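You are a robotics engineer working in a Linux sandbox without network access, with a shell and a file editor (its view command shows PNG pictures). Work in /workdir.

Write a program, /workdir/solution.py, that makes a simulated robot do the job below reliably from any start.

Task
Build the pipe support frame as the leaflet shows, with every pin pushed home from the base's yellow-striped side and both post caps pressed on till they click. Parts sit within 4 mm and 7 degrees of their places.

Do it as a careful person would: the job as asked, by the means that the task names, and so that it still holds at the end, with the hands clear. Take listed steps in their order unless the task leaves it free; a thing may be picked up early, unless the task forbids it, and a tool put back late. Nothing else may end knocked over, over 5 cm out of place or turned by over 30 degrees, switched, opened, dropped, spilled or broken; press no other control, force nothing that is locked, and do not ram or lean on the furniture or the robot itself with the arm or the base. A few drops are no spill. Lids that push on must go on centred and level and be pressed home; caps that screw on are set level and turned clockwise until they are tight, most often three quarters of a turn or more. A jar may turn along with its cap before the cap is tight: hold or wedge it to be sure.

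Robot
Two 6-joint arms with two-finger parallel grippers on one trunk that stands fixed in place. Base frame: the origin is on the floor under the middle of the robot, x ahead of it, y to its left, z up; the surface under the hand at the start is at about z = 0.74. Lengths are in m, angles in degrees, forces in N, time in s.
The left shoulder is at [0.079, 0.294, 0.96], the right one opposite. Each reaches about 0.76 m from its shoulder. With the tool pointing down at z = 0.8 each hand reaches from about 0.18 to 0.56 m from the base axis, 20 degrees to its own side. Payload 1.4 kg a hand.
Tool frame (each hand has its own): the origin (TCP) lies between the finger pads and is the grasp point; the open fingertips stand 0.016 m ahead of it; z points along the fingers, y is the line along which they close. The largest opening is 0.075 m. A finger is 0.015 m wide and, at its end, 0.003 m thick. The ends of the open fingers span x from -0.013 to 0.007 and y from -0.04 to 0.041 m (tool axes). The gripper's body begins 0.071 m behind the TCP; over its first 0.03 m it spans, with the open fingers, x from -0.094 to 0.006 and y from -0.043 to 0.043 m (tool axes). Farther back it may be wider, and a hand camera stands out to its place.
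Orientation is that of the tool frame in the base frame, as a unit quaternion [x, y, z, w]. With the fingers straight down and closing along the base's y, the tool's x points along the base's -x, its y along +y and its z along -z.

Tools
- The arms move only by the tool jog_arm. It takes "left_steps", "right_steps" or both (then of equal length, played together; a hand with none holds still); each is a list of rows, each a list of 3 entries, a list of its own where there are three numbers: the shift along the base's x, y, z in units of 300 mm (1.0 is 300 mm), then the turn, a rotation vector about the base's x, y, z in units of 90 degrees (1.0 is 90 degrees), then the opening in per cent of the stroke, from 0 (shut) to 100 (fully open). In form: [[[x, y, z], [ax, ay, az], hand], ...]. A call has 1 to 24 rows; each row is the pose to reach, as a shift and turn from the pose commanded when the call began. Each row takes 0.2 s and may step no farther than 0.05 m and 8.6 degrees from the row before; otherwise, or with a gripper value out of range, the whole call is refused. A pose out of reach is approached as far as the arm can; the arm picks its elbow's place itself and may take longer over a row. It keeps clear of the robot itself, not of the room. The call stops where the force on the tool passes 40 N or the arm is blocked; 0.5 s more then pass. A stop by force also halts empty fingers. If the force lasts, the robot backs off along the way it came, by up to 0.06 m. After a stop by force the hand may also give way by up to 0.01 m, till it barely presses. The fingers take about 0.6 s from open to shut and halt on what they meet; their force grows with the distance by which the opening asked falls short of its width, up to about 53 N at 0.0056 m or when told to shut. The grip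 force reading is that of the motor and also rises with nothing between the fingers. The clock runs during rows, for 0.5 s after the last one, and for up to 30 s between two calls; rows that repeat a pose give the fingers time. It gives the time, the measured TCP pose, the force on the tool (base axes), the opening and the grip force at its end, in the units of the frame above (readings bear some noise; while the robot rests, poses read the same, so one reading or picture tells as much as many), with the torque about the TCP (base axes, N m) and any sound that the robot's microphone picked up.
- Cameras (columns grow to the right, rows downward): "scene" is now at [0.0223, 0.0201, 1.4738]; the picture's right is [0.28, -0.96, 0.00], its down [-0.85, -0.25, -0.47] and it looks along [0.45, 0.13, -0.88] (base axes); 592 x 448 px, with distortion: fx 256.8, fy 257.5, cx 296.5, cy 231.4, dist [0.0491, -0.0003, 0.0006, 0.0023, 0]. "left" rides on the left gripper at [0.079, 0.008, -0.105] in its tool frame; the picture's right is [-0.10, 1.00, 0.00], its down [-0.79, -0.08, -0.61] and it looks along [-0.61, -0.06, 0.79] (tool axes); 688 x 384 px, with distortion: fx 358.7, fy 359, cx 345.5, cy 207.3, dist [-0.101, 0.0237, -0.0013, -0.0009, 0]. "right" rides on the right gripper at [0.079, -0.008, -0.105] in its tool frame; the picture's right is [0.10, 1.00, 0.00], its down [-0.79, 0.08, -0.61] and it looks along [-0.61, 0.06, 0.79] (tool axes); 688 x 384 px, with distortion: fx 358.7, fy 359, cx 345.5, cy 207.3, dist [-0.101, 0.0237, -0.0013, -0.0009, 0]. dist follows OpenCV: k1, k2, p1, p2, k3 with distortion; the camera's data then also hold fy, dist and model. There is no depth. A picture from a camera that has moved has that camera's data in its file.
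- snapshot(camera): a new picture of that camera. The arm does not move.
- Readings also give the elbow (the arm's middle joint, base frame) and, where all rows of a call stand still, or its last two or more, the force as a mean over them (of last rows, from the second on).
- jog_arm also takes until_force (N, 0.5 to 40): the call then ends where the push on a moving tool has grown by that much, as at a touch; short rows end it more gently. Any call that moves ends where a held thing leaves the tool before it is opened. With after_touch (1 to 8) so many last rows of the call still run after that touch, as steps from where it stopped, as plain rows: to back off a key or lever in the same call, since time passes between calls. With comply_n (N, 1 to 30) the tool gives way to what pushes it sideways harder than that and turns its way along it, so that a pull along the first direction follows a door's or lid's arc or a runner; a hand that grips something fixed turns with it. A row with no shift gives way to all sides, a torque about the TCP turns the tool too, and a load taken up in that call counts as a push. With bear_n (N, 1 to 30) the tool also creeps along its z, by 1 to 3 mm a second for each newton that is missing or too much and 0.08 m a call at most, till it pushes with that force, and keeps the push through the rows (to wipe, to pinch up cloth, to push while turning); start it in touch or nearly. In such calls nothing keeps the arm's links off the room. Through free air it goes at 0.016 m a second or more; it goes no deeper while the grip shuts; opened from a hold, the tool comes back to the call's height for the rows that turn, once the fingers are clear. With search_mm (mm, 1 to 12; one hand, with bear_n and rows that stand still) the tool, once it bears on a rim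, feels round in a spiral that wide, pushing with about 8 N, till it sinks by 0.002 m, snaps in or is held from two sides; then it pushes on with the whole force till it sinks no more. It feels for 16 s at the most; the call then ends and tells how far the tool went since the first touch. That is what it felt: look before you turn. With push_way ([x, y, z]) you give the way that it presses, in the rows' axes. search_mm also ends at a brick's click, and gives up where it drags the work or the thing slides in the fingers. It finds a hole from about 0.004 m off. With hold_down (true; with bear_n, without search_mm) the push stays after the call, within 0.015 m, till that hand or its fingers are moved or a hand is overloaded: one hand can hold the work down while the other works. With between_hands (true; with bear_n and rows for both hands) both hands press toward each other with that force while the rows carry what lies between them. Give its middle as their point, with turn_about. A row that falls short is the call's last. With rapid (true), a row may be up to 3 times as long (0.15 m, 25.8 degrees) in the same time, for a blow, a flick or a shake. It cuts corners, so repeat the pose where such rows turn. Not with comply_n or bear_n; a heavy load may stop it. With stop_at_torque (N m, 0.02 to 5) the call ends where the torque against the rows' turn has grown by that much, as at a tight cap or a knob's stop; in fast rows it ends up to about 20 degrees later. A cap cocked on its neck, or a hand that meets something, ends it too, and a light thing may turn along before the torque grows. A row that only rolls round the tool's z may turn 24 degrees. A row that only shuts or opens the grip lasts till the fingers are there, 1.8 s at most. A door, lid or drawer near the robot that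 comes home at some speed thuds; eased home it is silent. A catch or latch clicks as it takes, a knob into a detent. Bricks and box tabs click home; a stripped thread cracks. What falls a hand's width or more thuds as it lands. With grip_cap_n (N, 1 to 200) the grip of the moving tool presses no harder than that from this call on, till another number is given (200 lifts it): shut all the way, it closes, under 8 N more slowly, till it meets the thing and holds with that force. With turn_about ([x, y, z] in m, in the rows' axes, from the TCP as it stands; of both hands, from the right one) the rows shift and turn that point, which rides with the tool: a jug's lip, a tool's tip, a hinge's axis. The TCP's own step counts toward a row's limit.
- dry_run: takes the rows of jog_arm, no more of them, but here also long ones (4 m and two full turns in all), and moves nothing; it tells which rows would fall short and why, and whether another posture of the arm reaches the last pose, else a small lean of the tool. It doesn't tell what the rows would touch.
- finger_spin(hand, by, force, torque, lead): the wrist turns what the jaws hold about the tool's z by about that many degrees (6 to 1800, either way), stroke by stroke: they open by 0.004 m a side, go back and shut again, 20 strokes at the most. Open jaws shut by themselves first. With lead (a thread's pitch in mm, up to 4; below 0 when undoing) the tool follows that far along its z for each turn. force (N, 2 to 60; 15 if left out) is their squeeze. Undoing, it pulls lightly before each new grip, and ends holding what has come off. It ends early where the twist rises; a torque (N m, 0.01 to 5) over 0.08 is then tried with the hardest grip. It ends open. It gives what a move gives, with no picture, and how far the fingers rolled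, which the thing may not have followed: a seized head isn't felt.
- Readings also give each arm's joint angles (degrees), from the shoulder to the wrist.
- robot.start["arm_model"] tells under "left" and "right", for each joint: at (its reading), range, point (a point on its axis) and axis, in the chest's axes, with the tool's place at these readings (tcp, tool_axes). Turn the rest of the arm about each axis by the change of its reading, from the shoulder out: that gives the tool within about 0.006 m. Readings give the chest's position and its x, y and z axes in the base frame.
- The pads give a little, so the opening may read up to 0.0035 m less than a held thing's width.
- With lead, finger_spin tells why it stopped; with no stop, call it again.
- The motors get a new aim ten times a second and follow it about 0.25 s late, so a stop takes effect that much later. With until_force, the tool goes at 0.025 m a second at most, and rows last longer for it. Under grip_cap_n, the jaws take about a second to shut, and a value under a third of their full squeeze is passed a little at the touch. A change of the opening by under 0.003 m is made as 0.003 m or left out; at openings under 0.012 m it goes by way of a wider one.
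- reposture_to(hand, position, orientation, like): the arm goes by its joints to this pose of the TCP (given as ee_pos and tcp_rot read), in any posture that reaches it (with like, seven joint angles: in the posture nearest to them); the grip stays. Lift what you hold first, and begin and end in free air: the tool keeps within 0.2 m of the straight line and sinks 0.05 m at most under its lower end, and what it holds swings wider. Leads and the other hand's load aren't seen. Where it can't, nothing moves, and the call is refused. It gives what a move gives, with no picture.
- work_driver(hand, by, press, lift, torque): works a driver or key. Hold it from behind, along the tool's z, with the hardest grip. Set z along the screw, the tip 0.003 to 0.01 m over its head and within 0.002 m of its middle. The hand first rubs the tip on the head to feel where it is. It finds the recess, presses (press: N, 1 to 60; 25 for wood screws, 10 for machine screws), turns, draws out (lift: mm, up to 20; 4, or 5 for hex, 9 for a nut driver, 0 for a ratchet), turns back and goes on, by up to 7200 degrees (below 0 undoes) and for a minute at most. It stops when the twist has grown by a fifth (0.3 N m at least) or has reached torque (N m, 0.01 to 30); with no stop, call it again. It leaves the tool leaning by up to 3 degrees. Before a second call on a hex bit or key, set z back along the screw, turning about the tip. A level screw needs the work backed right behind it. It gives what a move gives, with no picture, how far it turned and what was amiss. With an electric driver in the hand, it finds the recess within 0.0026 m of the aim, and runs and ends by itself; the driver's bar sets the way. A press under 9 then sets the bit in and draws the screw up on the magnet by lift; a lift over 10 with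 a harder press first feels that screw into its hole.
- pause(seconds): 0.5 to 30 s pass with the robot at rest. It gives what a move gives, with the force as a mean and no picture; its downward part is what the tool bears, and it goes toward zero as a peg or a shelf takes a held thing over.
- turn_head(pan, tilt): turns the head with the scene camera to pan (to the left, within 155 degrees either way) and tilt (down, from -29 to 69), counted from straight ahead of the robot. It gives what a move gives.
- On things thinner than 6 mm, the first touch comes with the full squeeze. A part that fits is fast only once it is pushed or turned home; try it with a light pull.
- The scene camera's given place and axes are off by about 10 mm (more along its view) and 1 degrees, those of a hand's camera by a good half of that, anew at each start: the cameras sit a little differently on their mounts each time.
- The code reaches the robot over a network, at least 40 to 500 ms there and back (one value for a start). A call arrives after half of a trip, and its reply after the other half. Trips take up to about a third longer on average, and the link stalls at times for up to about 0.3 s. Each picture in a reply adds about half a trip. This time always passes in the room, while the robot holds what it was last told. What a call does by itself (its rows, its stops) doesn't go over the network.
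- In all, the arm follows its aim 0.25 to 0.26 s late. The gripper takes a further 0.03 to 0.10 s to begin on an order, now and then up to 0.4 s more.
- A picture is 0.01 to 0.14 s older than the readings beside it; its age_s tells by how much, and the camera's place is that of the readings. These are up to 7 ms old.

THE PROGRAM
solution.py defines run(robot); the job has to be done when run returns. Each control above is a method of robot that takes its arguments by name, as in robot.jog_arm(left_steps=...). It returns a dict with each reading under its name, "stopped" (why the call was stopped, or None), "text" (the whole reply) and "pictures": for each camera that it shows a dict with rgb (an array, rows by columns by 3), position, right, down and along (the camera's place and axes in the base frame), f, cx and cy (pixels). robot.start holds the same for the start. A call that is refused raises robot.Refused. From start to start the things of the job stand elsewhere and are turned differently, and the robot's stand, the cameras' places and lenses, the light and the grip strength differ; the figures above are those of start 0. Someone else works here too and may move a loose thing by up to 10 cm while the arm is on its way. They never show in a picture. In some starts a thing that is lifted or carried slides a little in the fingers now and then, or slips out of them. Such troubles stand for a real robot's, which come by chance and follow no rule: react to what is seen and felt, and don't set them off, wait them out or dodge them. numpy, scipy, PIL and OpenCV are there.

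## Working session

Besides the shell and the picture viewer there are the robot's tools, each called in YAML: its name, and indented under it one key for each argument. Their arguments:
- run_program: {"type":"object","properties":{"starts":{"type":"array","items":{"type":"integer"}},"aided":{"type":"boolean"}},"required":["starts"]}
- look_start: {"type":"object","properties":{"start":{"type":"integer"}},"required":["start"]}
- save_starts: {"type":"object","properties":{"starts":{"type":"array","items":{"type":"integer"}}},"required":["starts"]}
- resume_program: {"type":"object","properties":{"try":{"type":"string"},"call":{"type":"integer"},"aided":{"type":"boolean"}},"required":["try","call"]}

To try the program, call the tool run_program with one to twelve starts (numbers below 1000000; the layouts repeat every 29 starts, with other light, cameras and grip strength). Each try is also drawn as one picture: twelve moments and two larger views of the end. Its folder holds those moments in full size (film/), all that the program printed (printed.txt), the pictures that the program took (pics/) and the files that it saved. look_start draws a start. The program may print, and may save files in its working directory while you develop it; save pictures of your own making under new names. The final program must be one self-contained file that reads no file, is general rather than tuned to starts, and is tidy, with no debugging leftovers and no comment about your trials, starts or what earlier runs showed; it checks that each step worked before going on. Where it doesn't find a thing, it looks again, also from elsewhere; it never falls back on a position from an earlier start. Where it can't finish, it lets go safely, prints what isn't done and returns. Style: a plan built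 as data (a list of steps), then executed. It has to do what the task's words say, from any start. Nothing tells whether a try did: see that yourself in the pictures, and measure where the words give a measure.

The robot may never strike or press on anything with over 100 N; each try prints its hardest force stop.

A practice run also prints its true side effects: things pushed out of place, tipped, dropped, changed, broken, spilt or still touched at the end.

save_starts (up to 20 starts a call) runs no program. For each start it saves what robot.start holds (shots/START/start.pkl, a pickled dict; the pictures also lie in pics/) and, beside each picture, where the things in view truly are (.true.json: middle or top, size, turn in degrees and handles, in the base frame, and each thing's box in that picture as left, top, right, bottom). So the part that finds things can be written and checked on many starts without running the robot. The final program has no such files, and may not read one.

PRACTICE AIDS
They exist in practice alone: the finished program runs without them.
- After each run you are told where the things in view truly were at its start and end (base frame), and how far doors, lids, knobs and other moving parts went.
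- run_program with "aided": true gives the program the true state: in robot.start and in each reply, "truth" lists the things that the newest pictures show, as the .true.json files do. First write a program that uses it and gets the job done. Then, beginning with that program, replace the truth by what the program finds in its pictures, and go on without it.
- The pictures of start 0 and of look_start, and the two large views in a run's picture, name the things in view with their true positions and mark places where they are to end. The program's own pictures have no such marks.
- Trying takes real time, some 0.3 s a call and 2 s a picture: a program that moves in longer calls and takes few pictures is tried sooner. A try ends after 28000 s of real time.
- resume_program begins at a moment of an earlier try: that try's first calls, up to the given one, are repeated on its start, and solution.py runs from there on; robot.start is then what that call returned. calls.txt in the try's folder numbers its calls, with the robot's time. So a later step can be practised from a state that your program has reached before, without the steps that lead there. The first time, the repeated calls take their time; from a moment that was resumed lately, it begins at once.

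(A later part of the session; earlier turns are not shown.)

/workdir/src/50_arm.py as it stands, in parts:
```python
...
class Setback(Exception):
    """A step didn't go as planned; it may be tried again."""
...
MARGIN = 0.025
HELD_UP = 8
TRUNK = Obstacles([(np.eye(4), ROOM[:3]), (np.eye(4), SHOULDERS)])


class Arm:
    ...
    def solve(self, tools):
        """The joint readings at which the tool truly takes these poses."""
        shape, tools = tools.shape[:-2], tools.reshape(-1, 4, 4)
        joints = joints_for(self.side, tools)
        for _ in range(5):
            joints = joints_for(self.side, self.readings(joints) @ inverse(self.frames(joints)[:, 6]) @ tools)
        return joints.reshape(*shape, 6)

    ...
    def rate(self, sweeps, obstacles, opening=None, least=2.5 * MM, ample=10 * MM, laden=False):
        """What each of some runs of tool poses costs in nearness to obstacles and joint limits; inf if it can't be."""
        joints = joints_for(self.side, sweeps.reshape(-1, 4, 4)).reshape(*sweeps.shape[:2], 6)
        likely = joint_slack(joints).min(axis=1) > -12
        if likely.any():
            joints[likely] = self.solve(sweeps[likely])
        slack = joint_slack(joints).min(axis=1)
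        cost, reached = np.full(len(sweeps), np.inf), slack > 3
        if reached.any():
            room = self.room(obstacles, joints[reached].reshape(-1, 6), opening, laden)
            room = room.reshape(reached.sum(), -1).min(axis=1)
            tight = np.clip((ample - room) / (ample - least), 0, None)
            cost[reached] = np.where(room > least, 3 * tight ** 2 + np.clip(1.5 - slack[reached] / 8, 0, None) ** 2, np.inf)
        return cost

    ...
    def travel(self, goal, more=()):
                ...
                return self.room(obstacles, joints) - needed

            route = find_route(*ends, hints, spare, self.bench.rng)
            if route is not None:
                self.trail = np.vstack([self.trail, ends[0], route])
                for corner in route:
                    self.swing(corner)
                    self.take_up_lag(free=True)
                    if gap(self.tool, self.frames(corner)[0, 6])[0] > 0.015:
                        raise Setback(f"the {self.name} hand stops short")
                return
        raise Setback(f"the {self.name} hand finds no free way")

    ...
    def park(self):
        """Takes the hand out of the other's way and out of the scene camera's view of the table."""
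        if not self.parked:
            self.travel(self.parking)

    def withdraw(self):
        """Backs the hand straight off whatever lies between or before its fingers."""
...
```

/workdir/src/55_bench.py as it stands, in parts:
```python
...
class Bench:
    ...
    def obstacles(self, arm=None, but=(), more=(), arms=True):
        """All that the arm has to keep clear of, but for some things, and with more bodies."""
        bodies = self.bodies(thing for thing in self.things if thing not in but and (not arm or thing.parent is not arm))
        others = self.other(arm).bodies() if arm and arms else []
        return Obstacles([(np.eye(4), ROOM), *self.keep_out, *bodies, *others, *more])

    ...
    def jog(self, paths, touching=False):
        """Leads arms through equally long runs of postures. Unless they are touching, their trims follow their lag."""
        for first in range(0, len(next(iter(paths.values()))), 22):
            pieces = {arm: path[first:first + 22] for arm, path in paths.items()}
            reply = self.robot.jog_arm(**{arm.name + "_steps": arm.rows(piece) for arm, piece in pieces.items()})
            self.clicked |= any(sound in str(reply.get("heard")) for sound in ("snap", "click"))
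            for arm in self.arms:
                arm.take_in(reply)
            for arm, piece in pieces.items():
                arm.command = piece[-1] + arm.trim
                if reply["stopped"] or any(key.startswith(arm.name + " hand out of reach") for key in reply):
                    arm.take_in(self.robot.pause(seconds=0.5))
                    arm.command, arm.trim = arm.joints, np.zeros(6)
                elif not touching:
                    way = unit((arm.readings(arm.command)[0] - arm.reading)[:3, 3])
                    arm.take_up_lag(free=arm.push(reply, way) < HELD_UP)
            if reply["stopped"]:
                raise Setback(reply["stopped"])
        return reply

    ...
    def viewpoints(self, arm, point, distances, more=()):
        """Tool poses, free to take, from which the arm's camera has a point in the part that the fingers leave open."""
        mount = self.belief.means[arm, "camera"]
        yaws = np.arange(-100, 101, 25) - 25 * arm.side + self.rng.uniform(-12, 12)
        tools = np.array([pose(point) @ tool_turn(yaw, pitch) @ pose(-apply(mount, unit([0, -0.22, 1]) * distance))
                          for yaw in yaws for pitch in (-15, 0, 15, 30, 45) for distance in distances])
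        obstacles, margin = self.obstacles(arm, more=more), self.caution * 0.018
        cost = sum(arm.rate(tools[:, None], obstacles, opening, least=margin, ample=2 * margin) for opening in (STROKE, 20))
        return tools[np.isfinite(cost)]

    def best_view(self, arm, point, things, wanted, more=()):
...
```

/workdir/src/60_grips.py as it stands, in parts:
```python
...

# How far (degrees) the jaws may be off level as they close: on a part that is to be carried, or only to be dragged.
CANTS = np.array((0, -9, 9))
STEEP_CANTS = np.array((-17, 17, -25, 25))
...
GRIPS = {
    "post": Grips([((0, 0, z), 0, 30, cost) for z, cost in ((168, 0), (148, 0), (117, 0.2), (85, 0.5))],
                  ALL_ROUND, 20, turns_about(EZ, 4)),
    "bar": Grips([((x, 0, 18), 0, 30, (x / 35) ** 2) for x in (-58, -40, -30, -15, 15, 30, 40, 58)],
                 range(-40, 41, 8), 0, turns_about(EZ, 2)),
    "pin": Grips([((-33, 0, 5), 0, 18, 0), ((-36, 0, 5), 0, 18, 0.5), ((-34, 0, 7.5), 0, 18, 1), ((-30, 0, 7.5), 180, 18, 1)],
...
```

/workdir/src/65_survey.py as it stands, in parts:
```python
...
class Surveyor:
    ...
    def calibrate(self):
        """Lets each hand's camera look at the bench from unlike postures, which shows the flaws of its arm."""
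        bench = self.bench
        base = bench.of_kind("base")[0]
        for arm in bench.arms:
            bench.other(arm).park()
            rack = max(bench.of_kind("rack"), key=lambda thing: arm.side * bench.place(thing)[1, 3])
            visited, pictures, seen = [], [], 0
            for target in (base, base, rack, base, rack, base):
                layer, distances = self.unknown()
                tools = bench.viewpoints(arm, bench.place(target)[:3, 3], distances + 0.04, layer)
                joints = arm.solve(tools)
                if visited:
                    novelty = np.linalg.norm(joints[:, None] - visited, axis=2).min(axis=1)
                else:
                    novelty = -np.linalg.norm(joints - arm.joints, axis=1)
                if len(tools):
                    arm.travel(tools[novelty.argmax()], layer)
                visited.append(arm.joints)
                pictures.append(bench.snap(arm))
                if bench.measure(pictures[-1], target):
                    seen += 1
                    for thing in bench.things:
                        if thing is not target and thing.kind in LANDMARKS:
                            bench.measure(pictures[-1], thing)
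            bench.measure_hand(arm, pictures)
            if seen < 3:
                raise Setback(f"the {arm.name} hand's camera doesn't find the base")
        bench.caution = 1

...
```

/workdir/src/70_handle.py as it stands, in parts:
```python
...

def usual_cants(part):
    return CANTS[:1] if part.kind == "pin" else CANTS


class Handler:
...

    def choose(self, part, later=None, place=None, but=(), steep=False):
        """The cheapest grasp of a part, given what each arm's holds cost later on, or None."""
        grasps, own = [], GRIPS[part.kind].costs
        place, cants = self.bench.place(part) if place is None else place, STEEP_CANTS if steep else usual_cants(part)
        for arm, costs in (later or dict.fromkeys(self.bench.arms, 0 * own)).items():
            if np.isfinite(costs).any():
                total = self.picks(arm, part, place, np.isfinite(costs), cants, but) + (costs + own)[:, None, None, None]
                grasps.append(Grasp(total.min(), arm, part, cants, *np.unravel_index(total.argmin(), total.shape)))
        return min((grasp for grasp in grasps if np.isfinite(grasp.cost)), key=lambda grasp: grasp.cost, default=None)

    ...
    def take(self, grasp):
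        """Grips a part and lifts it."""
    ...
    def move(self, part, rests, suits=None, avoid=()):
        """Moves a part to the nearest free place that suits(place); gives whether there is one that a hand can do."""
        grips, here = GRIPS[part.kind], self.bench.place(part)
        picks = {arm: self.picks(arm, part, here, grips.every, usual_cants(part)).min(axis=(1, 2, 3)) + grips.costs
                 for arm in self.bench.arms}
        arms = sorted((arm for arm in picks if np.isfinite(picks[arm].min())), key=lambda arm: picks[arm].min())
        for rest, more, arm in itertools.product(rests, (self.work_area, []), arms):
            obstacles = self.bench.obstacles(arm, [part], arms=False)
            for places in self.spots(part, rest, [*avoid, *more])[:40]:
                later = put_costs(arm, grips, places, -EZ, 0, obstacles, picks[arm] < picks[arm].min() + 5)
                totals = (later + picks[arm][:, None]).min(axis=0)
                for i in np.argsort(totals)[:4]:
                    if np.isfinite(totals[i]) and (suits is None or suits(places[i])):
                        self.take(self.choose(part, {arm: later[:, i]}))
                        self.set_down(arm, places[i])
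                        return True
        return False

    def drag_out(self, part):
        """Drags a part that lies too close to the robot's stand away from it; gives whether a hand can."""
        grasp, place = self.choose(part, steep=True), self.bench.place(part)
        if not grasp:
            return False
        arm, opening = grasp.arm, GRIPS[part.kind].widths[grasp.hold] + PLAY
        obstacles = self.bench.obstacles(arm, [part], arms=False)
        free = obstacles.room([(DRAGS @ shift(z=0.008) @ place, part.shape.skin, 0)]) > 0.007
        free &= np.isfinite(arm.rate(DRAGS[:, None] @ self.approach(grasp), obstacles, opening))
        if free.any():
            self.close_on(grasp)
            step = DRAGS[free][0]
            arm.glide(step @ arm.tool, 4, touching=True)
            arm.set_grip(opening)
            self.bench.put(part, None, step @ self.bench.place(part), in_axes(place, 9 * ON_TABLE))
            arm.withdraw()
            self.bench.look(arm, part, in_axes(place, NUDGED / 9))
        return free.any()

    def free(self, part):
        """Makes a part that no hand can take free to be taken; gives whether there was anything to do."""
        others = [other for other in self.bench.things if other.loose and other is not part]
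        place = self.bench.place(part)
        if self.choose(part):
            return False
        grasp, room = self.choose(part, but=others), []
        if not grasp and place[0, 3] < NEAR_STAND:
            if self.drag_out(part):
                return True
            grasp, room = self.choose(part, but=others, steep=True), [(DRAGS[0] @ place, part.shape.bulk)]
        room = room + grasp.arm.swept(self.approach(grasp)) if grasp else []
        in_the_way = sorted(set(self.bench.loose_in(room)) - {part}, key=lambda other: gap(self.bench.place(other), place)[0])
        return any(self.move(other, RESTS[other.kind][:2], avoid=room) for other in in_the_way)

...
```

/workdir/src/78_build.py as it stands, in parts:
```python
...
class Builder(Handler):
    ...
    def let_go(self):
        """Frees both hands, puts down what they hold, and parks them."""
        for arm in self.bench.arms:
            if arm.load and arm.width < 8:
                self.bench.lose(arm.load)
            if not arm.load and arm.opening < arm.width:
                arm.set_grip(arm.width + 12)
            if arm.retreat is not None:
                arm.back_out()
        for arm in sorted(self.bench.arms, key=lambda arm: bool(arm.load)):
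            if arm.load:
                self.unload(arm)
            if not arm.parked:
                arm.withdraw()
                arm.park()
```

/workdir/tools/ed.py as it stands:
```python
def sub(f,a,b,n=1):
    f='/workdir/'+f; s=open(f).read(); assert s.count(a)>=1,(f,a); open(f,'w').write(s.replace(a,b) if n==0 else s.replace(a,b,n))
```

View /workdir/view/a.png

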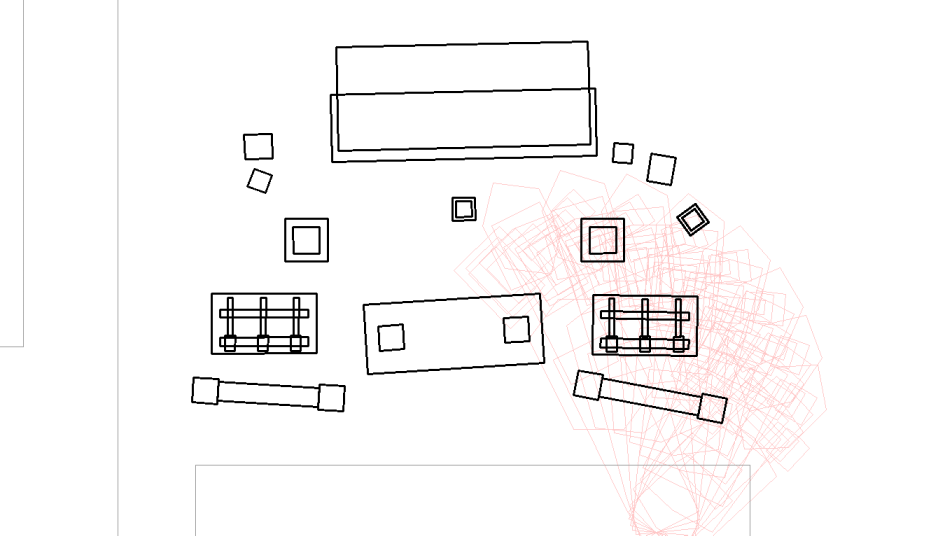

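```bash
cd /workdir && cat > /tmp/e4.py <<'EOF'
import sys; sys.path.insert(0,'tools')
from ed import sub
H='src/70_handle.py'
sub(H,'''    def choose(self, part, later=None, place=None, but=(), steep=False):
        """The cheapest grasp of a part, given what each arm's holds cost later on, or None."""
        grasps, own = [], GRIPS[part.kind].costs
        place, cants = self.bench.place(part) if place is None else place, STEEP_CANTS if steep else usual_cants(part)
''','''    def choose(self, part, later=None, place=None, but=(), cants=LEVEL):
        """The cheapest grasp of a part, given what each arm's holds cost later on, or None."""
        grasps, own = [], GRIPS[part.kind].costs
        place = self.bench.place(part) if place is None else place
''')
sub(H,'''def usual_cants(part):
    return CANTS[:1] if part.kind == "pin" else CANTS
''','''def carrying_cants(part):
    return LEVEL if part.kind == "pin" else CANTS
''')
sub(H,'''        grips, here = GRIPS[part.kind], self.bench.place(part)
        picks = {arm: self.picks(arm, part, here, grips.every, usual_cants(part)).min(axis=(1, 2, 3)) + grips.costs
''','''        grips, here, cants = GRIPS[part.kind], self.bench.place(part), carrying_cants(part)
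        picks = {arm: self.picks(arm, part, here, grips.every, cants).min(axis=(1, 2, 3)) + grips.costs
''')
sub(H,'self.take(self.choose(part, {arm: later[:, i]}))','self.take(self.choose(part, {arm: later[:, i]}, cants=cants))')
sub(H,'grasp, place = self.choose(part, steep=True), self.bench.place(part)','grasp, place = self.choose(part, cants=STEEP_CANTS), self.bench.place(part)')
sub(H,'''        if self.choose(part):
            return False
        grasp, room = self.choose(part, but=others), []
''','''        if self.choose(part, cants=carrying_cants(part)):
            return False
        grasp, room = self.choose(part, but=others, cants=carrying_cants(part)), []
''')
sub(H,'self.choose(part, but=others, steep=True)','self.choose(part, but=others, cants=STEEP_CANTS)')
sub('src/60_grips.py','''# How far (degrees) the jaws may be off level as they close: on a part that is to be carried, or only to be dragged.
CANTS''','''# How far (degrees) the jaws may be off level as they close on a part that is to be built in, carried aside, or dragged.
LEVEL = np.array((0,))
CANTS''')
A='src/50_arm.py'
sub(A,'''            cost[reached] = np.where(room > least, 3 * tight ** 2 + np.clip(1.5 - slack[reached] / 8, 0, None) ** 2, np.inf)
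''','''            stretch = np.clip((STRETCHED - joints[reached, :, 2].min(axis=1)) / 10, 0, None)
            strain = np.clip(1.5 - slack[reached] / 8, 0, None) ** 2 + stretch ** 2
            cost[reached] = np.where(room > least, 3 * tight ** 2 + strain, np.inf)
''')
sub(A,'HELD_UP = 8\n','HELD_UP = 8\nSTRETCHED = 45\n')
sub(A,'[0] > 0.015:\n                        raise Setback(f"the {self.name} hand stops short")','[0] > 0.022:\n                        raise Setback(f"the {self.name} hand stops short")')
B='src/55_bench.py'
sub(B,'''        for first in range(0, len(next(iter(paths.values()))), 22):
''','''        count = len(next(iter(paths.values())))
        for first in range(0, count, 22):
''')
sub(B,'                elif not touching:\n','                elif first + 22 >= count and not touching:\n')
sub(B,'''        return tools[np.isfinite(cost)]
''','''        joints = arm.solve(tools)
        return tools[np.isfinite(cost) & (np.abs(joints[:, 5]) < 100) & (joints[:, 2] > STRETCHED - 5)]
''')
sub('src/78_build.py','''            if not arm.parked:
                arm.withdraw()
                arm.park()
''','''            if not arm.parked and arm.room(self.bench.obstacles(arm), arm.joints)[0] < 0.025:
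                arm.withdraw()
            arm.park()
''')
EOF
tools/py /tmp/e4.py && grep -n "usual_cants\|steep" src/*; cat tools/dv tools/tail.py tools/svlog.py; cat /tmp/rp.txt
```

```text
#!/bin/bash
cd /workdir; tools/build.sh tools/tail.py tools/svlog.py tools/svrep.py "$@"; tools/py -c "compile(open('solution.py').read(),'s','exec')"


# ---- development only
import pickle, time, traceback, zlib
np.set_printoptions(precision=2, suppress=True, linewidth=200)
KIND={'frame base':'base','frame post':'post','frame crossbar':'bar','frame pin':'pin','pipe cradle':'cradle','post cap':'cap'}
CALLS=[]; NOTES=[]; FITS=[]; BENCH=[]; EYES={}
def note(*a): NOTES.append(f'[{len(CALLS)}] '+' '.join(str(x) for x in a))
class Logged:
    def __init__(s,robot): s.robot=robot; s.start=robot.start; s.Refused=robot.Refused
    def __getattr__(s,name):
        def call(**kw):
            r=getattr(s.robot,name)(**kw); CALLS.append((name,kw,r))
            extra=[l for l in r['text'].split('\n') if any(w in l for w in ('heard','stopped','reach','thud','left the'))and not l.startswith('stops so far')]
            if extra: note('!!',extra)
            if name=='snapshot' and 'truth' in r and BENCH: compare(r['truth'])
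            return r
        return call
def true_pose(t):
    k=KIND[t['name']]; h={'pin':0,'base':.0285,'post':.095,'bar':.015,'cradle':.015,'cap':.0115}[k]
    P=pose(t['centre'])@spin(EZ,t['yaw'])
    if k=='pin': return P@spin(EZ,90)@spin(EY,t['tilt']-90)
    return P@spin(EX,t['tilt'])@shift(z=-h)
MID={'pin':0,'base':.0285,'post':.095,'bar':.015,'cradle':.015,'cap':.0115}
LAST={}
def compare(T):
    b=BENCH[0]
    for arm in b.arms:
        if arm.load:
            P=b.place(arm.load)@shift(z=MID[arm.load.kind]); c=[t for t in T if KIND.get(t['name'])==arm.load.kind]
            if c:
                t=min(c,key=lambda t:np.linalg.norm(t['centre']-P[:3,3]))
                ax=P[:3,0 if arm.load.kind=='pin' else 2]
                note('     truth-belief',arm.load.kind,((t['centre']-P[:3,3])/MM).round(0),'tilt',t['tilt'],round(np.degrees(np.arccos(ax[2])),1),'yaw',t['yaw'],round(heading(P)-90*(arm.load.kind=='pin'),1))
def mmdeg(s): return np.r_[s[:3]/MM,s[3:]/DEG].round(1)
_match=Bench.match
def match(self,picture,thing,slack=0):
    eye=self.eye(picture); prior=(eye.inverse()@self.guess(thing)).mean
    f=_match(self,picture,thing,slack); EYES[picture.call]=eye.mean
    if f.points>=12:
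        FITS.append(dict(call=picture.call,kind=thing.kind,prior=prior,place=f.place,support=f.support,points=f.points,surprise=f.surprise,wide=np.ndim(slack)>0,held=isinstance(thing.parent,Arm),eye=picture.arm and picture.arm.name,blockers=[(p,[x.corners for x in so],m) for p,so,m in picture.blockers]))
        if not np.ndim(slack): note('   fit',picture.call+1,picture.arm and picture.arm.name,thing.kind,'held' if isinstance(thing.parent,Arm) else '',f'n{f.points} sup {f.support:.2f} sur {f.surprise:.1f} fr {f.freedom:.1f}'+(' FEW' if f.points<12+15*f.freedom else ''),mmdeg(step_between(prior,f.place)))
    return f
Bench.match=match
_snap=Bench.snap
def snap(self,arm=None):
    p=_snap(self,arm); p.call=len(CALLS)-1; return p
Bench.snap=snap
_follow=Bench.follow
def follow(self,pictures,thing,slack):
    a=self.belief.means[thing]; m=_follow(self,pictures,thing,slack)
    if m: note('  MOVED',thing.kind,mmdeg(step_between(a,self.belief.means[thing])))
    return m
Bench.follow=follow
def traced(cls,name,show=lambda *a:'',after=None):
    old=getattr(cls,name)
    def new(self,*a,**k):
        if show: note(name,show(self,*a))
        r=old(self,*a,**k)
        if after: note(' ',name,'->',after(self,r,*a))
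        return r
    setattr(cls,name,new)
xyz=lambda g:g[:3,3].round(3).tolist()
traced(Arm,'travel',lambda s,g,*a:f'{s.name} {xyz(g)}')
traced(Arm,'probe',None,lambda s,r,g,w,*a:f'short {r/MM:.1f} side {(np.cross((g-s.tool)[:3,3],w)/MM).round(1)}')
traced(Arm,'lean',None,lambda s,r,t,p,f:f'{np.linalg.norm(f):.0f} N read {r[s.name+"_wrist_force"]} off {mmdeg(step_between(t,s.tool))}')
traced(Handler,'take',lambda s,g:f'{g.arm.name} {g.part.kind} cost {g.cost:.1f} hold {g.hold} {(GRIPS[g.part.kind].holds[g.hold]@pose(PAD))[:3,3]*1000} lean {np.degrees(np.arccos(-GRIPS[g.part.kind].holds[g.hold][2,2])):.0f} twin {g.twin} cant {g.cant} way {g.way}')
traced(Handler,'drag_out',lambda s,p:p.kind,lambda s,r,p:f'{r} {xyz(s.bench.place(p))}')
traced(Handler,'set_down',lambda s,a,p:f'{a.load.kind} {xyz(p)}')
traced(Builder,'mount',lambda s,sl:'======== '+sl.name)
traced(Builder,'inspect',None,lambda s,r,sl:f'{sl.name} {r and np.round(r,1)}')
traced(Builder,'doubts_at_mouth',None,lambda s,r,*a:np.round(np.array(r)/MM,2))
traced(Builder,'ease',None,lambda s,r,p:f'{xyz(p)} {heading(p):.0f} {r:.1f}')
traced(Mover,'haul',lambda s,h:f'======== {xyz(h.path[0])} {heading(h.path[0]):.0f} to {xyz(h.path[-1])} {heading(h.path[-1]):.0f}',lambda s,r,h:f'{xyz(s.bench.place(s.base))} {heading(s.bench.place(s.base)):.1f}')
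traced(Mover,'felt',None,lambda s,r,h:r.round(3).tolist())
_print=print
SAID=[]
def print(*a):
    note('PRINT',*a); t=' '.join(map(str,a)).replace(' up with its striped side to the robot','')[:85]
    if (t not in SAID and len(SAID)<6) or t.startswith(('Not','The')): _print(f'[{len(CALLS)}]',t.replace('fit the ','').replace(' mm in the','')[:70])
    SAID.append(t)
_init=Bench.__init__
def init(self,robot): _init(self,robot); BENCH.append(self)
Bench.__init__=init
def dump():
    for n,k,r in CALLS:
        for p in r.get('pictures',{}).values():
            if n!='snapshot': p.pop('rgb',None)
    pickle.dump(dict(calls=CALLS,fits=FITS,eyes=EYES),open('log.pkl','wb')); open('notes.txt','w').write('\n'.join(NOTES)+'\n')
_run=run
def run(robot):
    t0=time.process_time()
    try: _run(Logged(robot))
    except Exception: note(traceback.format_exc()); _print(traceback.format_exc()[-600:])
    finally: _print('cpu',round(time.process_time()-t0),'calls',len(CALLS)); dump()
BUILDER=[]; DUMPS=[0]
_binit=Builder.__init__
def binit(self,*a): _binit(self,*a); BUILDER.append(self)
Builder.__init__=binit
class _P(pickle.Pickler):
    def persistent_id(s,o):
        if isinstance(o,Shape): return ([k for k,v in SHAPES.items() if v is o]+[None])[0] and 'S:'+[k for k,v in SHAPES.items() if v is o][0]
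        if isinstance(o,Logged): return 'robot'
        if isinstance(o,type) and o.__name__ in globals() and globals()[o.__name__] is o and o.__module__==Arm.__module__: return 'C:'+o.__name__
        if type(o).__name__=='function' and o.__name__=='<lambda>': return 'lambda'
_sinit=Setback.__init__
def sinit(self,*a):
    Exception.__init__(self,*a)
    if DUMPS[0]<8 and BUILDER:
        import sys
        DUMPS[0]+=1; loc={k:v for k,v in sys._getframe(1).f_locals.items() if not callable(v)}
        try: _P(open(f'state_{len(CALLS)}.pkl','wb')).dump((BUILDER[0],loc))
        except Exception as e: note('dump failed',e)
Setback.__init__=sinit
# dev: trace of the survey; report against the truth when aided
_rate=Sighting.rate; RATED=[0,0]
def rate(self,thing,place):
    r=_rate(self,thing,place); RATED[:]=r; return r
Sighting.rate=rate
_fit=fit; LASTFIT=[None]
def fit(*a,**k):
    LASTFIT[0]=_fit(*a,**k); return LASTFIT[0]
_appraise=Surveyor.appraise; TRIED=[]
def appraise(self,s,thing,lie,place):
    r=_appraise(self,s,thing,lie,place); f=LASTFIT[0]
    TRIED.append((f.worth+.5*RATED[0]+.3*RATED[1],f'{xyz(place)} y{heading(place):.0f} t{np.degrees(np.arccos(place[2,2].clip(-1,1))):.0f} n{f.points} sup {f.support:.2f} sur {f.surprise:.0f} col {RATED[0]:.2f} sh {RATED[1]:.2f} {"ok" if r else "no"}'))
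    return r
Surveyor.appraise=appraise
_search=Surveyor.search
def search(self,s,thing):
    TRIED.clear(); old=thing in self.bench.things; r=_search(self,s,thing)
    if r or old or TRIED: note('  search',s.picture.call+1,thing.kind,'old' if old else 'new','FOUND c%d'%thing.credit if r else 'none',' | '.join(t for _,t in sorted(TRIED,reverse=True)[:2]))
    return r
Surveyor.search=search
_review=Surveyor.review
def review(self,s,thing):
    c=thing.credit; P=self.bench.place(thing); _review(self,s,thing)
    if thing.credit<c: note('  review',thing.kind,xyz(P),c,'->',thing.credit,np.round(_rate(s,thing,P),2))
Surveyor.review=review
traced(Surveyor,'peer_at',lambda s,sh,p:f'{[k for k,v in SHAPES.items() if v is sh][0]} {xyz(p)}')
def report(bench):
    T=[]
    for n,k,r in CALLS[::-1]:
        for t in r.get('truth',[]):
            if t['name'] in KIND and not any(u['name']==t['name'] and np.linalg.norm(np.subtract(u['centre'],t['centre']))<.015 for u in T): T.append(t)
    if not T: return
    out=[]; used=set(); mid=lambda th:apply(bench.place(th),EZ*MID[th.kind])
    off=np.median([min((t['centre']-mid(th) for t in T if KIND[t['name']]==th.kind),key=np.linalg.norm,default=np.zeros(3)) for th in bench.things if th.kind in MID],axis=0)
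    for th in bench.things:
        if th.kind in MID:
            P=bench.place(th); c=mid(th)+off; d,i=min([(np.linalg.norm(t['centre']-c),i) for i,t in enumerate(T) if KIND[t['name']]==th.kind],default=(9,0))
            if d>.03: out.append(f'FALSE {th.kind} {c.round(2).tolist()}'); continue
            used.add(i); per={'base':360,'post':90,'bar':180,'cradle':180,'cap':90,'pin':360}[th.kind]
            dy=wrap(heading(P)-90*(th.kind=='pin')-T[i]['yaw'],per); tilt=np.degrees(np.arccos(P[2,0 if th.kind=='pin' else 2].clip(-1,1)))
            if d>.006 or abs(dy)>4 or abs(tilt-T[i]['tilt'])>4: out.append(f'{th.kind} d{d/MM:.0f} y{dy:.0f} t{tilt:.0f}/{T[i]["tilt"]}')
    out+=[f'MISS {KIND[t["name"]]} {np.round(t["centre"],2).tolist()}' for i,t in enumerate(T) if i not in used]
    out+=[f'{k}:{len(bench.of_kind(k))}' for k in COUNTS if len(bench.of_kind(k))!=COUNTS[k]]+([f'unsure {u}'] if 0<len(u:=[t.kind for t in bench.things if t.credit<1])<6 else [])
    R=[bench.place(t)[:2,3] for t in bench.of_kind('rack')]
    out+=[f'FALSE holder {xyz(bench.place(h))}' for h in bench.of_kind('holder') if min(np.linalg.norm(np.abs(bench.place(h)[:2,3]-r)-[.13,.066]) for r in R)>.006]
    _print('survey',(off/MM).round(0),sum(n=='snapshot' for n,_,_ in CALLS),'pics','; '.join(out)); note('survey',out)
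028_start1006 edges [0.8, 0.85, -0.47, 0.2] survey [-7. -4.  0.] 1 pics base d1 y-179 t0/0; MISS cap [0.32, -0.46, 0.75]; holder:1; cap:1
020_start150 edges [0.8, 0.82, -0.44, 0.2] survey [17.  9.  0.] 1 pics post d6 y-9 t0/0; bar d8 y2 t0/0
020_start151 edges [0.8, 0.85, -0.53, 0.2] survey [-6.  4.  0.] 1 pics FALSE post [0.18, -0.0, 0.84]; cradle d2 y5 t0/0; cap d2 y-5 t0/0; MISS post [0.55, 0.02, 0.84]
020_start153 edges [0.8, 0.8, -0.47, 0.2] survey [15.  0.  0.] 1 pics post d6 y-2 t0/0; post d6 y-1 t0/0
020_start174 edges [0.8, 0.83, -0.38, 0.2] survey [ 4. -5.  0.] 1 pics pin d9 y2 t90/90; pin d7 y2 t90/90; pin d8 y1 t90/90; pin d9 y0 t90/90; pin d10 y1 t90/90; post d9 y5 t0/0; post d1 y7 t0/0; bar d10 y1 t0/0; bar d7 y1 t90/0; cradle d9 y1 t0/0; cap d13 y-1 t0/0
020_start177 edges [0.8, 0.84, -0.55, 0.2] survey [-6.  4.  0.] 1 pics bar d6 y-1 t0/0; bar d8 y1 t0/0; cradle d7 y-1 t0/0
020_start189 edges [0.8, 0.85, -0.55, 0.2] survey [-15.  13.   0.] 1 pics post d11 y-2 t0/0; post d16 y4 t88/90; cap d7 y-2 t0/0; cap d6 y-2 t0/0; pin d4 y1 t70/75
022_start203 edges [0.8, 0.85, -0.38, 0.2] survey [4. 8. 0.] 1 pics post d1 y7 t0/0; bar d6 y-0 t90/0
022_start206 edges [0.8, 0.81, -0.54, 0.2] survey [ 9. 11.  0.] 1 pics 
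022_start208 edges [0.8, 0.8, -0.44, 0.2] survey [18.  8.  0.] 1 pics post d3 y-7 t0/0; bar d7 y-0 t90/0
022_start218 edges [0.8, 0.85, -0.55, 0.2] survey [-0. -6. -0.] 1 pics post d8 y-1 t0/0; post d14 y-1 t87/90; cradle d6 y0 t0/0
022_start228 edges [0.8, 0.85, -0.49, 0.2] survey [-1.  3.  0.] 1 pics post d6 y3 t0/0; FALSE post [0.17, -0.15, 0.84]; bar d8 y1 t0/0; cap d3 y5 t0/0; MISS post [0.3, 0.06, 0.84]
022_start231 edges [0.8, 0.84, -0.47, 0.2] survey [ -4. -10.   0.] 1 pics post d10 y-0 t0/0; post d4 y9 t0/0; MISS cap [0.5, -0.33, 0.75]; cap:1
023_start215 edges [0.8, 0.84, -0.5, 0.2] survey [-7. -2.  0.] 1 pics pin d7 y1 t90/90; pin d7 y1 t90/90; post d7 y-5 t0/0; cradle d8 y1 t0/0; cap d3 y7 t0/0; cap d7 y3 t0/0
023_start216 edges [0.8, 0.85, -0.39, 0.2] survey [ 1. -3.  0.] 1 pics post d8 y-2 t0/0; bar d6 y1 t0/0; cradle d7 y3 t0/0; cap d7 y-1 t0/0
023_start219 edges [0.8, 0.85, -0.53, 0.2] survey [-13. -11.   0.] 1 pics 
023_start220 edges [0.79, 0.83, -0.38, 0.2] survey [ 10. -12.   0.] 1 pics pin d6 y1 t90/90; pin d6 y0 t90/90; post d10 y1 t0/0; post d2 y5 t0/0; bar d7 y1 t0/0; bar d6 y1 t0/0; cradle d7 y2 t0/0; cap d9 y-6 t0/0
023_start221 edges [0.8, 0.85, -0.5, 0.24] survey [-5.  8.  0.] 1 pics post d6 y5 t0/0; post d7 y-2 t0/0; bar d8 y-0 t0/0; cradle d7 y-1 t0/0; cap d8 y-2 t0/0; cap d6 y-4 t0/0
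023_start222 edges [0.8, 0.85, -0.45, 0.2] survey [-7.  5.  0.] 1 pics pin d9 y1 t90/90; pin d7 y1 t90/90; pin d6 y0 t90/90; pin d9 y-1 t89/90; pin d10 y0 t90/90; post d3 y5 t0/0; bar d11 y0 t0/0; cradle d10 y0 t0/0; cap d6 y-1 t0/0; cap d9 y-2 t0/0
023_start223 edges [0.8, 0.82, -0.47, 0.2] survey [  9. -13.   0.] 1 pics post d8 y-1 t0/0
024_start251 edges [0.8, 0.85, -0.44, 0.2] survey [-17.   3.  -0.] 1 pics 
024_start253 edges [0.8, 0.85, -0.37, 0.2] survey [ 4. -5.  0.] 1 pics pin d7 y1 t90/90; pin d8 y2 t89/90; post d3 y4 t0/0; bar d8 y-1 t0/0; cap d9 y1 t0/0
024_start254 edges [0.8, 0.85, -0.49, 0.2] survey [-14.   2.   0.] 1 pics post d8 y-1 t0/0; post d12 y1 t0/0
024_start255 edges [0.8, 0.81, -0.46, 0.2] survey [-0. -6.  0.] 1 pics post d8 y-1 t0/0; cradle d7 y1 t0/0; cap d8 y-1 t0/0
024_start256 edges [0.8, 0.85, -0.49, 0.2] survey [-4.  2.  0.] 1 pics pin d8 y-0 t90/90; pin d7 y-0 t90/90; post d3 y-5 t0/0; post d12 y-3 t0/0; FALSE holder [0.454, -0.258, 0.74]
024_start258 edges [0.8, 0.85, -0.44, 0.2] survey [7. 0. 0.] 1 pics pin d7 y0 t90/90; pin d7 y0 t90/90; pin d6 y-0 t90/90; post d7 y-1 t0/0; post d7 y-1 t0/0; bar d9 y1 t0/0; cradle d7 y-4 t0/0; cradle d7 y4 t0/0; cap d6 y3 t0/0
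024_start259 edges [0.8, 0.85, -0.4, 0.23] survey [ 1. 12. -0.] 1 pics post d2 y-6 t0/0; FALSE holder [0.576, -0.171, 0.74]
```

```bash
cd /workdir && cat tools/rp.py; cat src/62_find.py; grep -n "search 4 post\|search 5 post\|search [0-9] post\|search 1[0-9] post" runs/022_start228/notes.txt runs/020_start151/notes.txt | head
```

```text
# replays the survey on the logged pictures of runs: rp.py RUN,RUN [-v kinds]; appraisals go to /tmp/app_RUN.pkl
import sys,glob,pickle,time,os
for _f in sorted(glob.glob('/workdir/src/[0-8]*.py'))+['/workdir/tools/tail.py','/workdir/tools/svlog.py']: exec(compile(open(_f).read(),_f,'exec'))
class Fake:
    def turn_head(s,**k): pass
    def snapshot(s,camera): CALLS.append(('snapshot',{},s.r)); return s.r
def startpics(run):
    import json
    return {c:dict(json.load(open(f'/workdir/runs/{run}/pics/000_{c}.json')),rgb=cv2.imread(f'/workdir/runs/{run}/pics/000_{c}.png')[...,::-1]) for c in('scene','left','right')}
def replay(run,verbose=(),limit=30):
    L=pickle.load(open(f'/workdir/runs/{run}/log.pkl','rb'))['calls']; CALLS.clear(); NOTES.clear(); BENCH.clear(); FITS.clear()
    shots=[]; last=None
    for n,k,r in L:
        if 'left_ee_pos' in r:
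            last=r
            if min(r['left_width'],r['right_width'])<.05: break
        if n=='snapshot': shots.append((k['camera'],last,r))
    scenes=[s for s in shots[:4] if s[0]=='scene']; hands=[s for s in shots if s[0]!='scene'][:limit]
    F=Fake(); F.start,F.r=scenes[int(os.environ.get('SC',0))][1:]; F.start=dict(F.start,pictures=startpics(run)); bench=Bench(F); sv=Surveyor(bench); APP=[]
    for a in bench.arms: a.parking=a.tool
    inner=Surveyor.appraise
    def ap(s,thing,lie,place):
        r=inner(sv,s,thing,lie,place); f=LASTFIT[0]; _rate_=_rate(s,thing,s.camera@f.place)
        APP.append(dict(run=run,pic=len(CALLS),kind=thing.kind,hand=bool(s.picture.arm),lie=([i for i,l in enumerate(LIES[thing.kind]) if l is lie]+[-1])[0],place=s.camera@f.place,dist=np.linalg.norm(f.place[:3,3]),sup=f.support,n=f.points,sur=f.surprise,col=_rate_[0],share=_rate_[1],ok=bool(r),lead=s.lead(thing,s.camera@f.place) if lie.two_ways else 0))
        return r
    sv.appraise=ap; t0=time.time()
    try: sv.first_look()
    except Setback as e: _print(run,e)
    first=[(t.kind,t.credit) for t in bench.things]
    _print(run,"edges",[round(float(-e[2]*np.sign(e[np.abs(e[:2]).argmax()])),2) for e in bench.table_edges[:4][np.argsort(np.arctan2(*bench.table_edges[:4,:2].T).round()%6)]],end=" "); report(bench)
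    if not limit: return
    for i,(cam,rd,r) in enumerate(hands):
        arm=bench.arms[cam=='right']; F.r=r
        for a in bench.arms: a.take_in(rd)
        p=bench.snap(arm)
        if i<12:
            HP=[p] if i%6==0 else HP+[p]
            if i%6==5: bench.measure_hand(arm,HP)
            target=bench.of_kind('base')[0] if i%6 not in(2,4) else max(bench.of_kind('rack'),key=lambda t:arm.side*bench.place(t)[1,3])
            if bench.measure(p,target):
                for t in bench.things:
                    if t is not target and t.kind in LANDMARKS: bench.measure(p,t)
        if i>=12 or i%6>=4:
            for t in bench.things:
                if i>=12 and t.credit>0 and t.kind!='leaflet': bench.measure(p,t)
            sv.scan(sv.sight(p),[k for k in ORDER if k!='leaflet'])
    _print(f'   end {time.time()-t0:.0f}s',end=' '); report(bench)
    T=[t for _,_,r in shots for t in r.get('truth',[]) if t['name'] in KIND]
    for a in APP:
        if a['kind'] in MID: a['d']=min(np.linalg.norm(t['centre']-apply(a['place'],EZ*MID[a['kind']])) for t in T if KIND[t['name']]==a['kind'])
    pickle.dump(APP,open(f'/tmp/app_{run}.pkl','wb')); open(f'/tmp/notes_{run}.txt','w').write('\n'.join(NOTES))
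    for l in NOTES:
        if ('search' in l or 'review' in l) and any(' '+k+' ' in l for k in verbose): _print(l[:200])
if __name__=='__main__':
    for run in sys.argv[1].split(','): replay(run,sys.argv[2:],int(os.environ.get('LIM',30)))


# ---------------------------------------------------------------- finding things by their colours

WOOD, GREY, RED, NEAR_RED, BLUE, AMBER, DARK, BRIGHT_LINE = range(8)
NOWHERE = np.zeros(3)
SLATE = np.array([-0.04, 0, 0.03])
WEARERS = {RED: ("pin", "post"), NEAR_RED: ("pin", "post"), BLUE: ("cradle",),
           BRIGHT_LINE: ("pin", "post", "bar", "holder", "leaflet")}


def ramp(values, low, high):
    return np.clip(2 * (values - low) / (high - low) - 1, -1, 1)


def lattice(x, y, z):
    return list(itertools.product(x, y, z))


def colour_cast(picture):
    """A camera's tint, as logs by channel, going by the open grey fingers or by the robot's slate stand."""
    if picture.arm:
        camera, points, tint = MOUNTS[picture.arm.name], lattice((-25, -15, -5), (-45, 45), range(-45, -15, 3)), 0
    else:
        camera, points, tint = picture.given, lattice(range(60, 140, 10), range(-150, 151, 15), [860]), SLATE
    logs = np.log(picture.sample(picture.project(apply(inverse(camera), np.array(points) * MM))[None])[0] + 8)
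    return np.median(logs - logs[:, 1:2], axis=0) - tint


def colour_maps(picture, cast, blur):
    """How much each pixel is of each colour, from -1 to 1, going by the colour of the table top."""
    red, green, blue = np.moveaxis(np.log(picture.smooth + 8) - cast.astype(np.float32), 2, 0)
    tan = (red - blue > 0.3) & (np.abs(red - green - 0.27) < 0.23) & (green > 3.9)
    if tan.mean() < 0.03:
        return np.zeros((8, *red.shape), np.float32)
    warm = (red - blue) / np.median((red - blue)[tan])
    pink, bright = red - green - warm * np.median((red - green)[tan]), green - np.median(green[tan])
    reds = ramp(cv2.GaussianBlur(pink, (0, 0), 0.6), 0.03, 0.12)
    small, large = (np.ones((2 * int(size * blur) + 1,) * 2) for size in (1, 7))
    maps = (np.minimum(ramp(warm, 0.4, 0.75), -reds),
            np.minimum(-ramp(warm, 0.35, 0.75), ramp(warm, -1.3, -0.6)),
            cv2.dilate(reds, small),
            cv2.dilate(reds, large),
            -ramp(warm, -1.1, -0.4),
            np.minimum(ramp(warm, 0.95, 1.35), -reds),
            -ramp(bright, -0.8, 0.2),
            ramp(cv2.dilate(cv2.morphologyEx(bright, cv2.MORPH_TOPHAT, large), small), 0.08, 0.3))
    return np.array([cv2.GaussianBlur(layer, (0, 0), blur / 2) for layer in maps])


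class Marks:
    """Points of a thing (mm) at which a colour shows, or with a weight below 0, doesn't.

    A point counts where both of its normals face the camera, with a cosine of `slant` at least.
    """

    def __init__(self, colour, weight, points, first=NOWHERE, second=NOWHERE, slant=0.15):
        self.colour, self.weight, self.points, self.slant = colour, weight, np.array(points, float) * MM, slant
        self.normals = [np.broadcast_to(normal, self.points.shape) for normal in (first, second)]


def halo(colour, weight, limits, margin, count=2):
    """Marks just outside a box's outline, from whichever side it is seen."""
    limits, rows = np.array(limits, float), []
    for a, b in itertools.permutations(range(3), 2):
        for up_a, up_b, share in itertools.product((0, 1), (0, 1), (np.arange(count) + 0.5) / count):
            first, second = np.eye(3)[a] * (2 * up_a - 1), np.eye(3)[b] * (2 * up_b - 1)
            point = limits @ [1 - share, share]
            point[[a, b]] = limits[a, up_a], limits[b, up_b]
            rows.append((point + margin * (first + second), first, -second))
    return Marks(colour, weight, *map(np.array, zip(*rows)))


def post_rings():
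    rows = [(apply(turn, (POST_HALF, dy, z + dz)), turn[:3, 0]) for turn in turns_about(EZ, 4) for z in RINGED_HOLES
            for dy, dz in ((-6.5, 0), (6.5, 0), (0, -6.5), (0, 6.5))]
    return Marks(RED, 3, *map(np.array, zip(*rows)), slant=0.4)


LETTERING = [Marks(BRIGHT_LINE, 0.7 * side, lattice(np.arange(-30, 31, 4), (-44 * side, -38 * side), [PLATE])) for side in (1, -1)]
# The turns that leave a thing looking much the same.
REVERSALS = {"base": spin(EZ, 180), "post": shift(z=sum(RINGED_HOLES) * MM) @ spin(EX, 180)}
MARKS = {
    "post": [Marks(NEAR_RED, 0.5, lattice([0], [0], RINGED_HOLES)),
             Marks(BRIGHT_LINE, 1, [(x, y, POST_LENGTH) for x in (-14, 0, 14) for y in (-14, 0, 14) if x or y], EZ, slant=0.8),
             Marks(DARK, 0.5, lattice((-4, 4), (-4, 4), [POST_LENGTH]), EZ, slant=0.8), post_rings(),
             Marks(RED, -1, lattice([0], [0], (15, 30, 100, 170, 180))),
             Marks(GREY, 1, [(x, y, POST_LENGTH) for x in (-13.5, 0, 13.5) for y in (-13.5, 0, 13.5)]),
             Marks(DARK, 0.5, lattice((-10, 10), (-10, 10), [3])), halo(WOOD, 0.5, square(0, POST_HALF, 0, POST_LENGTH), 6)],
    "leaflet": [Marks(GREY, 1, lattice([0], (-195, 0, 195), (12, 70))),
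                Marks(GREY, 1.5, lattice([0], np.arange(-200, 201, 50), (8, 40, 140, 270))),
                Marks(WOOD, 1, lattice([-12], np.arange(-200, 201, 40), [-5])),
                Marks(WOOD, 1, lattice([0], (-225, 225), (10, 35, 60)))],
    "base": [Marks(GREY, 1, lattice((-125, 0, 125), (-42, 42), [PLATE])),
             Marks(GREY, 1, lattice(np.linspace(-133, 133, 7), (-48, 0, 48), [PLATE])),
             halo(GREY, -2, ((-140, 140), (-55, 55), (0, PLATE)), 7, 4),
             Marks(DARK, 0.5, lattice((-POST_X, POST_X), (-8, 8), (30, 50))), *LETTERING],
    "bar": [Marks(GREY, 1, lattice((-70, -25, 25, 70), [0], [BAR_HEIGHT])),
            Marks(GREY, 1, lattice((-65, -35, -15, 15, 35, 65), (-9, 9), [BAR_HEIGHT])),
            Marks(GREY, 1, lattice((-118, -100, -82, 82, 100, 118), (-18, 18), [BAR_HEIGHT])
                  + lattice((-118, 118), [0], [BAR_HEIGHT])),
            halo(GREY, -2, ((-120, 120), (-17, 17), (0, BAR_HEIGHT)), 7, 4),
            Marks(DARK, 0.5, lattice((-POST_X, POST_X), (-5, 5), [22]))],
    "rack": [Marks(RED, 3, lattice((-35, -25), (-52, 0, 52), [23])), Marks(RED, -1, lattice([-30], (-78, -26, 26, 78), [23])),
             Marks(GREY, 2, lattice((-10, 5, 30), (-52, 0, 52), [23])), Marks(WOOD, 1, lattice((0, 30), (-26, 26), [5]))],
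    "holder": [Marks(AMBER, 2, lattice((-9, 9), (-9, 9), (15, 33))), Marks(DARK, 2, lattice((-9, 9), (-9, 9), (15, 33))),
               halo(DARK, -2, square(0, 21, 5, 36), 6), Marks(BRIGHT_LINE, 1, lattice((-28, 28), (-28, 28), [5.5]))],
    "cradle": [Marks(BLUE, 2, lattice((-15, 15), (-13, 13), (14, 22))), halo(BLUE, -1, ((-22, 22), (-19.5, 19.5), (0, 30)), 4)],
    "cap": [Marks(GREY, 2, lattice((-13, 13), (-13, 13), (12, 20))), halo(GREY, -2, square(0, 18, CAP_PLUG - 3, CAP_HEIGHT), 5),
            Marks(DARK, 1, lattice((-13, 13), (-13, 13), (10, 16)))],
    "pin": [Marks(RED, 2, lattice((-37, -23), (-3, 3), [0])), halo(RED, -1, ((-PIN_TIP, PIN_HEAD), (-8, 8), (-8, 8)), 6),
            Marks(GREY, 2, lattice(np.arange(-12, 37, 6), [0], [0])),
            Marks(BRIGHT_LINE, 1, lattice(np.arange(-12, 37, 6), [0], [0]))],
}


class Sighting:
    """A picture as colours, with what is known to stand at each pixel and how far off."""

    def __init__(self, bench, picture, cast):
        self.bench, self.picture = bench, picture
        width, height = picture.size
        self.rays = picture.rays(np.mgrid[:height, :width][::-1].reshape(2, -1).T).reshape(height, width, 3)
        self.camera = self.depths = self.owners = None
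        self.redraw()
        blur = max(0.7, 1.5 * MM * picture.focal[0] / (self.camera[2, 3] - TABLE + 0.05))
        self.maps, self.glare = colour_maps(picture, cast, blur), (1 + ramp(picture.smooth[..., 1], 232, 250)) / 2

    def redraw(self):
        bench, arm = self.bench, self.picture.arm
        self.camera = bench.eye(self.picture).mean
        self.depths, self.owners = np.full(self.rays.shape[:2], np.inf), np.full(self.rays.shape[:2], -1)
        screens = bench.screens(arm) + ([(arm.tool, hand_solids(round(arm.width)), MM)] if arm else [])
        for owner, (place, solids, margin) in enumerate(screens):
            local = inverse(place) @ self.camera
            for solid in solids if solids is not SHAPES["rack"].solids else ():
                corners = apply(inverse(local), solid.corners)
                pixels = self.picture.project(corners)
                low, high = np.maximum([pixels.min(axis=0) - 12, pixels.max(axis=0) + 12], 0).astype(int)
                window = np.s_[low[1]:high[1], low[0]:high[0]] if corners[:, 2].min() > 0.02 else np.s_[:, :]
                rays = self.rays[window]
                if rays.size and corners[:, 2].max() > 0:
                    depths = 2 * solid.entry(local[:3, 3], apply(local, 2 * rays.reshape(-1, 3)), margin + 2 * MM)
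                    depths = depths.reshape(rays.shape[:2])
                    self.owners[window][depths < self.depths[window]] = owner
                    self.depths[window] = np.minimum(self.depths[window], depths)

    def read(self, thing, marks, turn, spots):
        """For a thing turned so, at each of the spots: how some marks agree, the share that shows, and whether any could."""
        eye = (self.camera[:3, 3] - spots - turn[:3, 3]) @ turn[:3, :3]
        facing = np.all([unit(eye) @ normal.T >= marks.slant * normal.any(axis=1) for normal in marks.normals], axis=0)
        points = (apply(turn, marks.points) - self.camera[:3, 3]) @ self.camera[:3, :3] + (spots @ self.camera[:3, :3])[:, None]
        pixels = np.rint(self.picture.project(points)).astype(int)
        inside = np.clip(pixels, 0, self.picture.size - 1)
        at = inside[..., 1], inside[..., 0]
        free = self.depths[at] > (points[..., 2] if marks.colour in WEARERS else 9)
        free &= ~np.isin(self.owners[at], [i for i, other in enumerate(self.bench.things) if other.kind in WEARERS.get(marks.colour, ())])
        if thing in self.bench.things:
            free |= self.owners[at] == self.bench.things.index(thing)
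        shows = facing & free & (inside == pixels).all(axis=2) & (points[..., 2] > 0.02)
        agreement = self.maps[marks.colour][at] * np.sign(marks.weight)
        if marks.colour in (WOOD, GREY):
            agreement += self.glare[at] * np.maximum(0.4 - agreement, 0)
        count = np.maximum(facing.sum(axis=1), 1)
        return (agreement * shows).sum(axis=1) / count * abs(marks.weight), shows.sum(axis=1) / count, facing.any(axis=1)

    def rate(self, thing, place):
        """How well the colours that show agree with a thing at place (-1 to 1), and the share of it that shows."""
        scores, shares, live = np.hstack([self.read(thing, marks, place, np.zeros((1, 3))) for marks in MARKS[thing.kind]])
        weights = live * np.abs([marks.weight for marks in MARKS[thing.kind]])
        return scores.sum() / max(shares @ weights, 1e-6), min(shares[0], shares @ weights / weights.sum())

    def lead(self, thing, place):
        """By how much (-2 to 2) the colours favour a thing at place over the same thing reversed."""
        if thing.kind == "base":
            return sum(self.read(thing, marks, place, np.zeros((1, 3)))[0][0] for marks in LETTERING) / 0.7
        local = inverse(self.camera) @ place
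        local = settle(self.picture, DRILLING, local, local, spread(20, (10, 10, 2))).place
        return self.footing(local) - self.footing(local @ REVERSALS["post"])

    def footing(self, local):
        """How plainly (-1 to 1) a post's metal goes on past its first hole as it does at the foot: 24 mm, not 20."""
        face = min((local @ turn for turn in turns_about(EZ, 4)), key=lambda face: face[:3, 0] @ face[:3, 3])
        points = apply(face, np.array(lattice([POST_HALF], (-8, -4, 0, 4, 8), POST_HOLES[0] - np.array((16, 22, 27)))) * MM)
        shows = self.picture.shows(points).reshape(-1, 3).all(axis=1)
        pixels = self.picture.project(points).reshape(-1, 3, 2)
        metal, between, beyond = np.swapaxes(np.log(self.picture.sample(pixels) + 8), 0, 1)
        plain = np.minimum(np.linalg.norm(pixels[:, 0] - pixels[:, 2], axis=1) / 8, 1) ** 2
        step = beyond - metal
        return np.mean(shows * plain * np.clip(((beyond + metal - 2 * between) * step).sum(axis=1) / ((step ** 2).sum(axis=1) + 0.1), -1, 1))

    def likely_places(self, thing, lie, spots):
        """Unlike places whose colours suit a thing, the best first, among a lie's turns at some spots."""
        found, every = [], MARKS[thing.kind]
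        seen = self.picture.project(apply(inverse(self.camera), spots))
        spots = spots[((seen > -30) & (seen < self.picture.size + 30)).all(axis=1)]
        for turn in lie.turns():
            keys = [self.read(thing, every[key], turn, spots)[0] / every[key].weight for key in lie.keys]
            live = spots[np.max(keys, axis=0) > 0.2]
            scores = sum(self.read(thing, marks, turn, live)[0] for marks in every)
            found += [(scores[i], turn, live[i]) for i in np.argsort(-scores)[:40]]
        places, total = [], sum(abs(marks.weight) for marks in every)
        for score, turn, spot in sorted(found, key=lambda entry: -entry[0])[:1500]:
            place = pose(spot) @ turn
            if score > 0.15 * total and all(np.abs(apply(place - other, thing.shape.skin)).max() > 0.012 for other in places):
                places.append(place)
                yield place
runs/022_start228/notes.txt:11:[6]   search 6 post new FOUND c0 [0.596, 0.272, 0.74] y13 t0 n336 sup 0.79 sur 2 col 0.86 sh 1.00 ok | [0.596, 0.264, 0.74] y78 t0 n336 sup 0.79 sur 6 col 0.86 sh 1.00 ok
runs/022_start228/notes.txt:12:[6]   search 6 post new none [0.291, -0.177, 0.853] y88 t120 n290 sup 0.45 sur 4 col 0.17 sh 0.50 no | [0.308, -0.178, 0.853] y80 t120 n290 sup 0.43 sur 3 col 0.19 sh 0.45 no
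runs/020_start151/notes.txt:11:[6]   search 6 post new FOUND c0 [0.56, -0.188, 0.74] y65 t0 n336 sup 0.77 sur 5 col 0.89 sh 0.66 ok | [0.556, -0.192, 0.74] y39 t0 n336 sup 0.76 sur 6 col 0.89 sh 0.66 ok
runs/020_start151/notes.txt:12:[6]   search 6 post new FOUND c0 [0.517, 0.021, 0.848] y-164 t120 n259 sup 0.51 sur 8 col 0.81 sh 0.59 no | [0.544, 0.024, 0.74] y39 t0 n427 sup 0.57 sur 7 col 0.50 sh 0.66 ok
```

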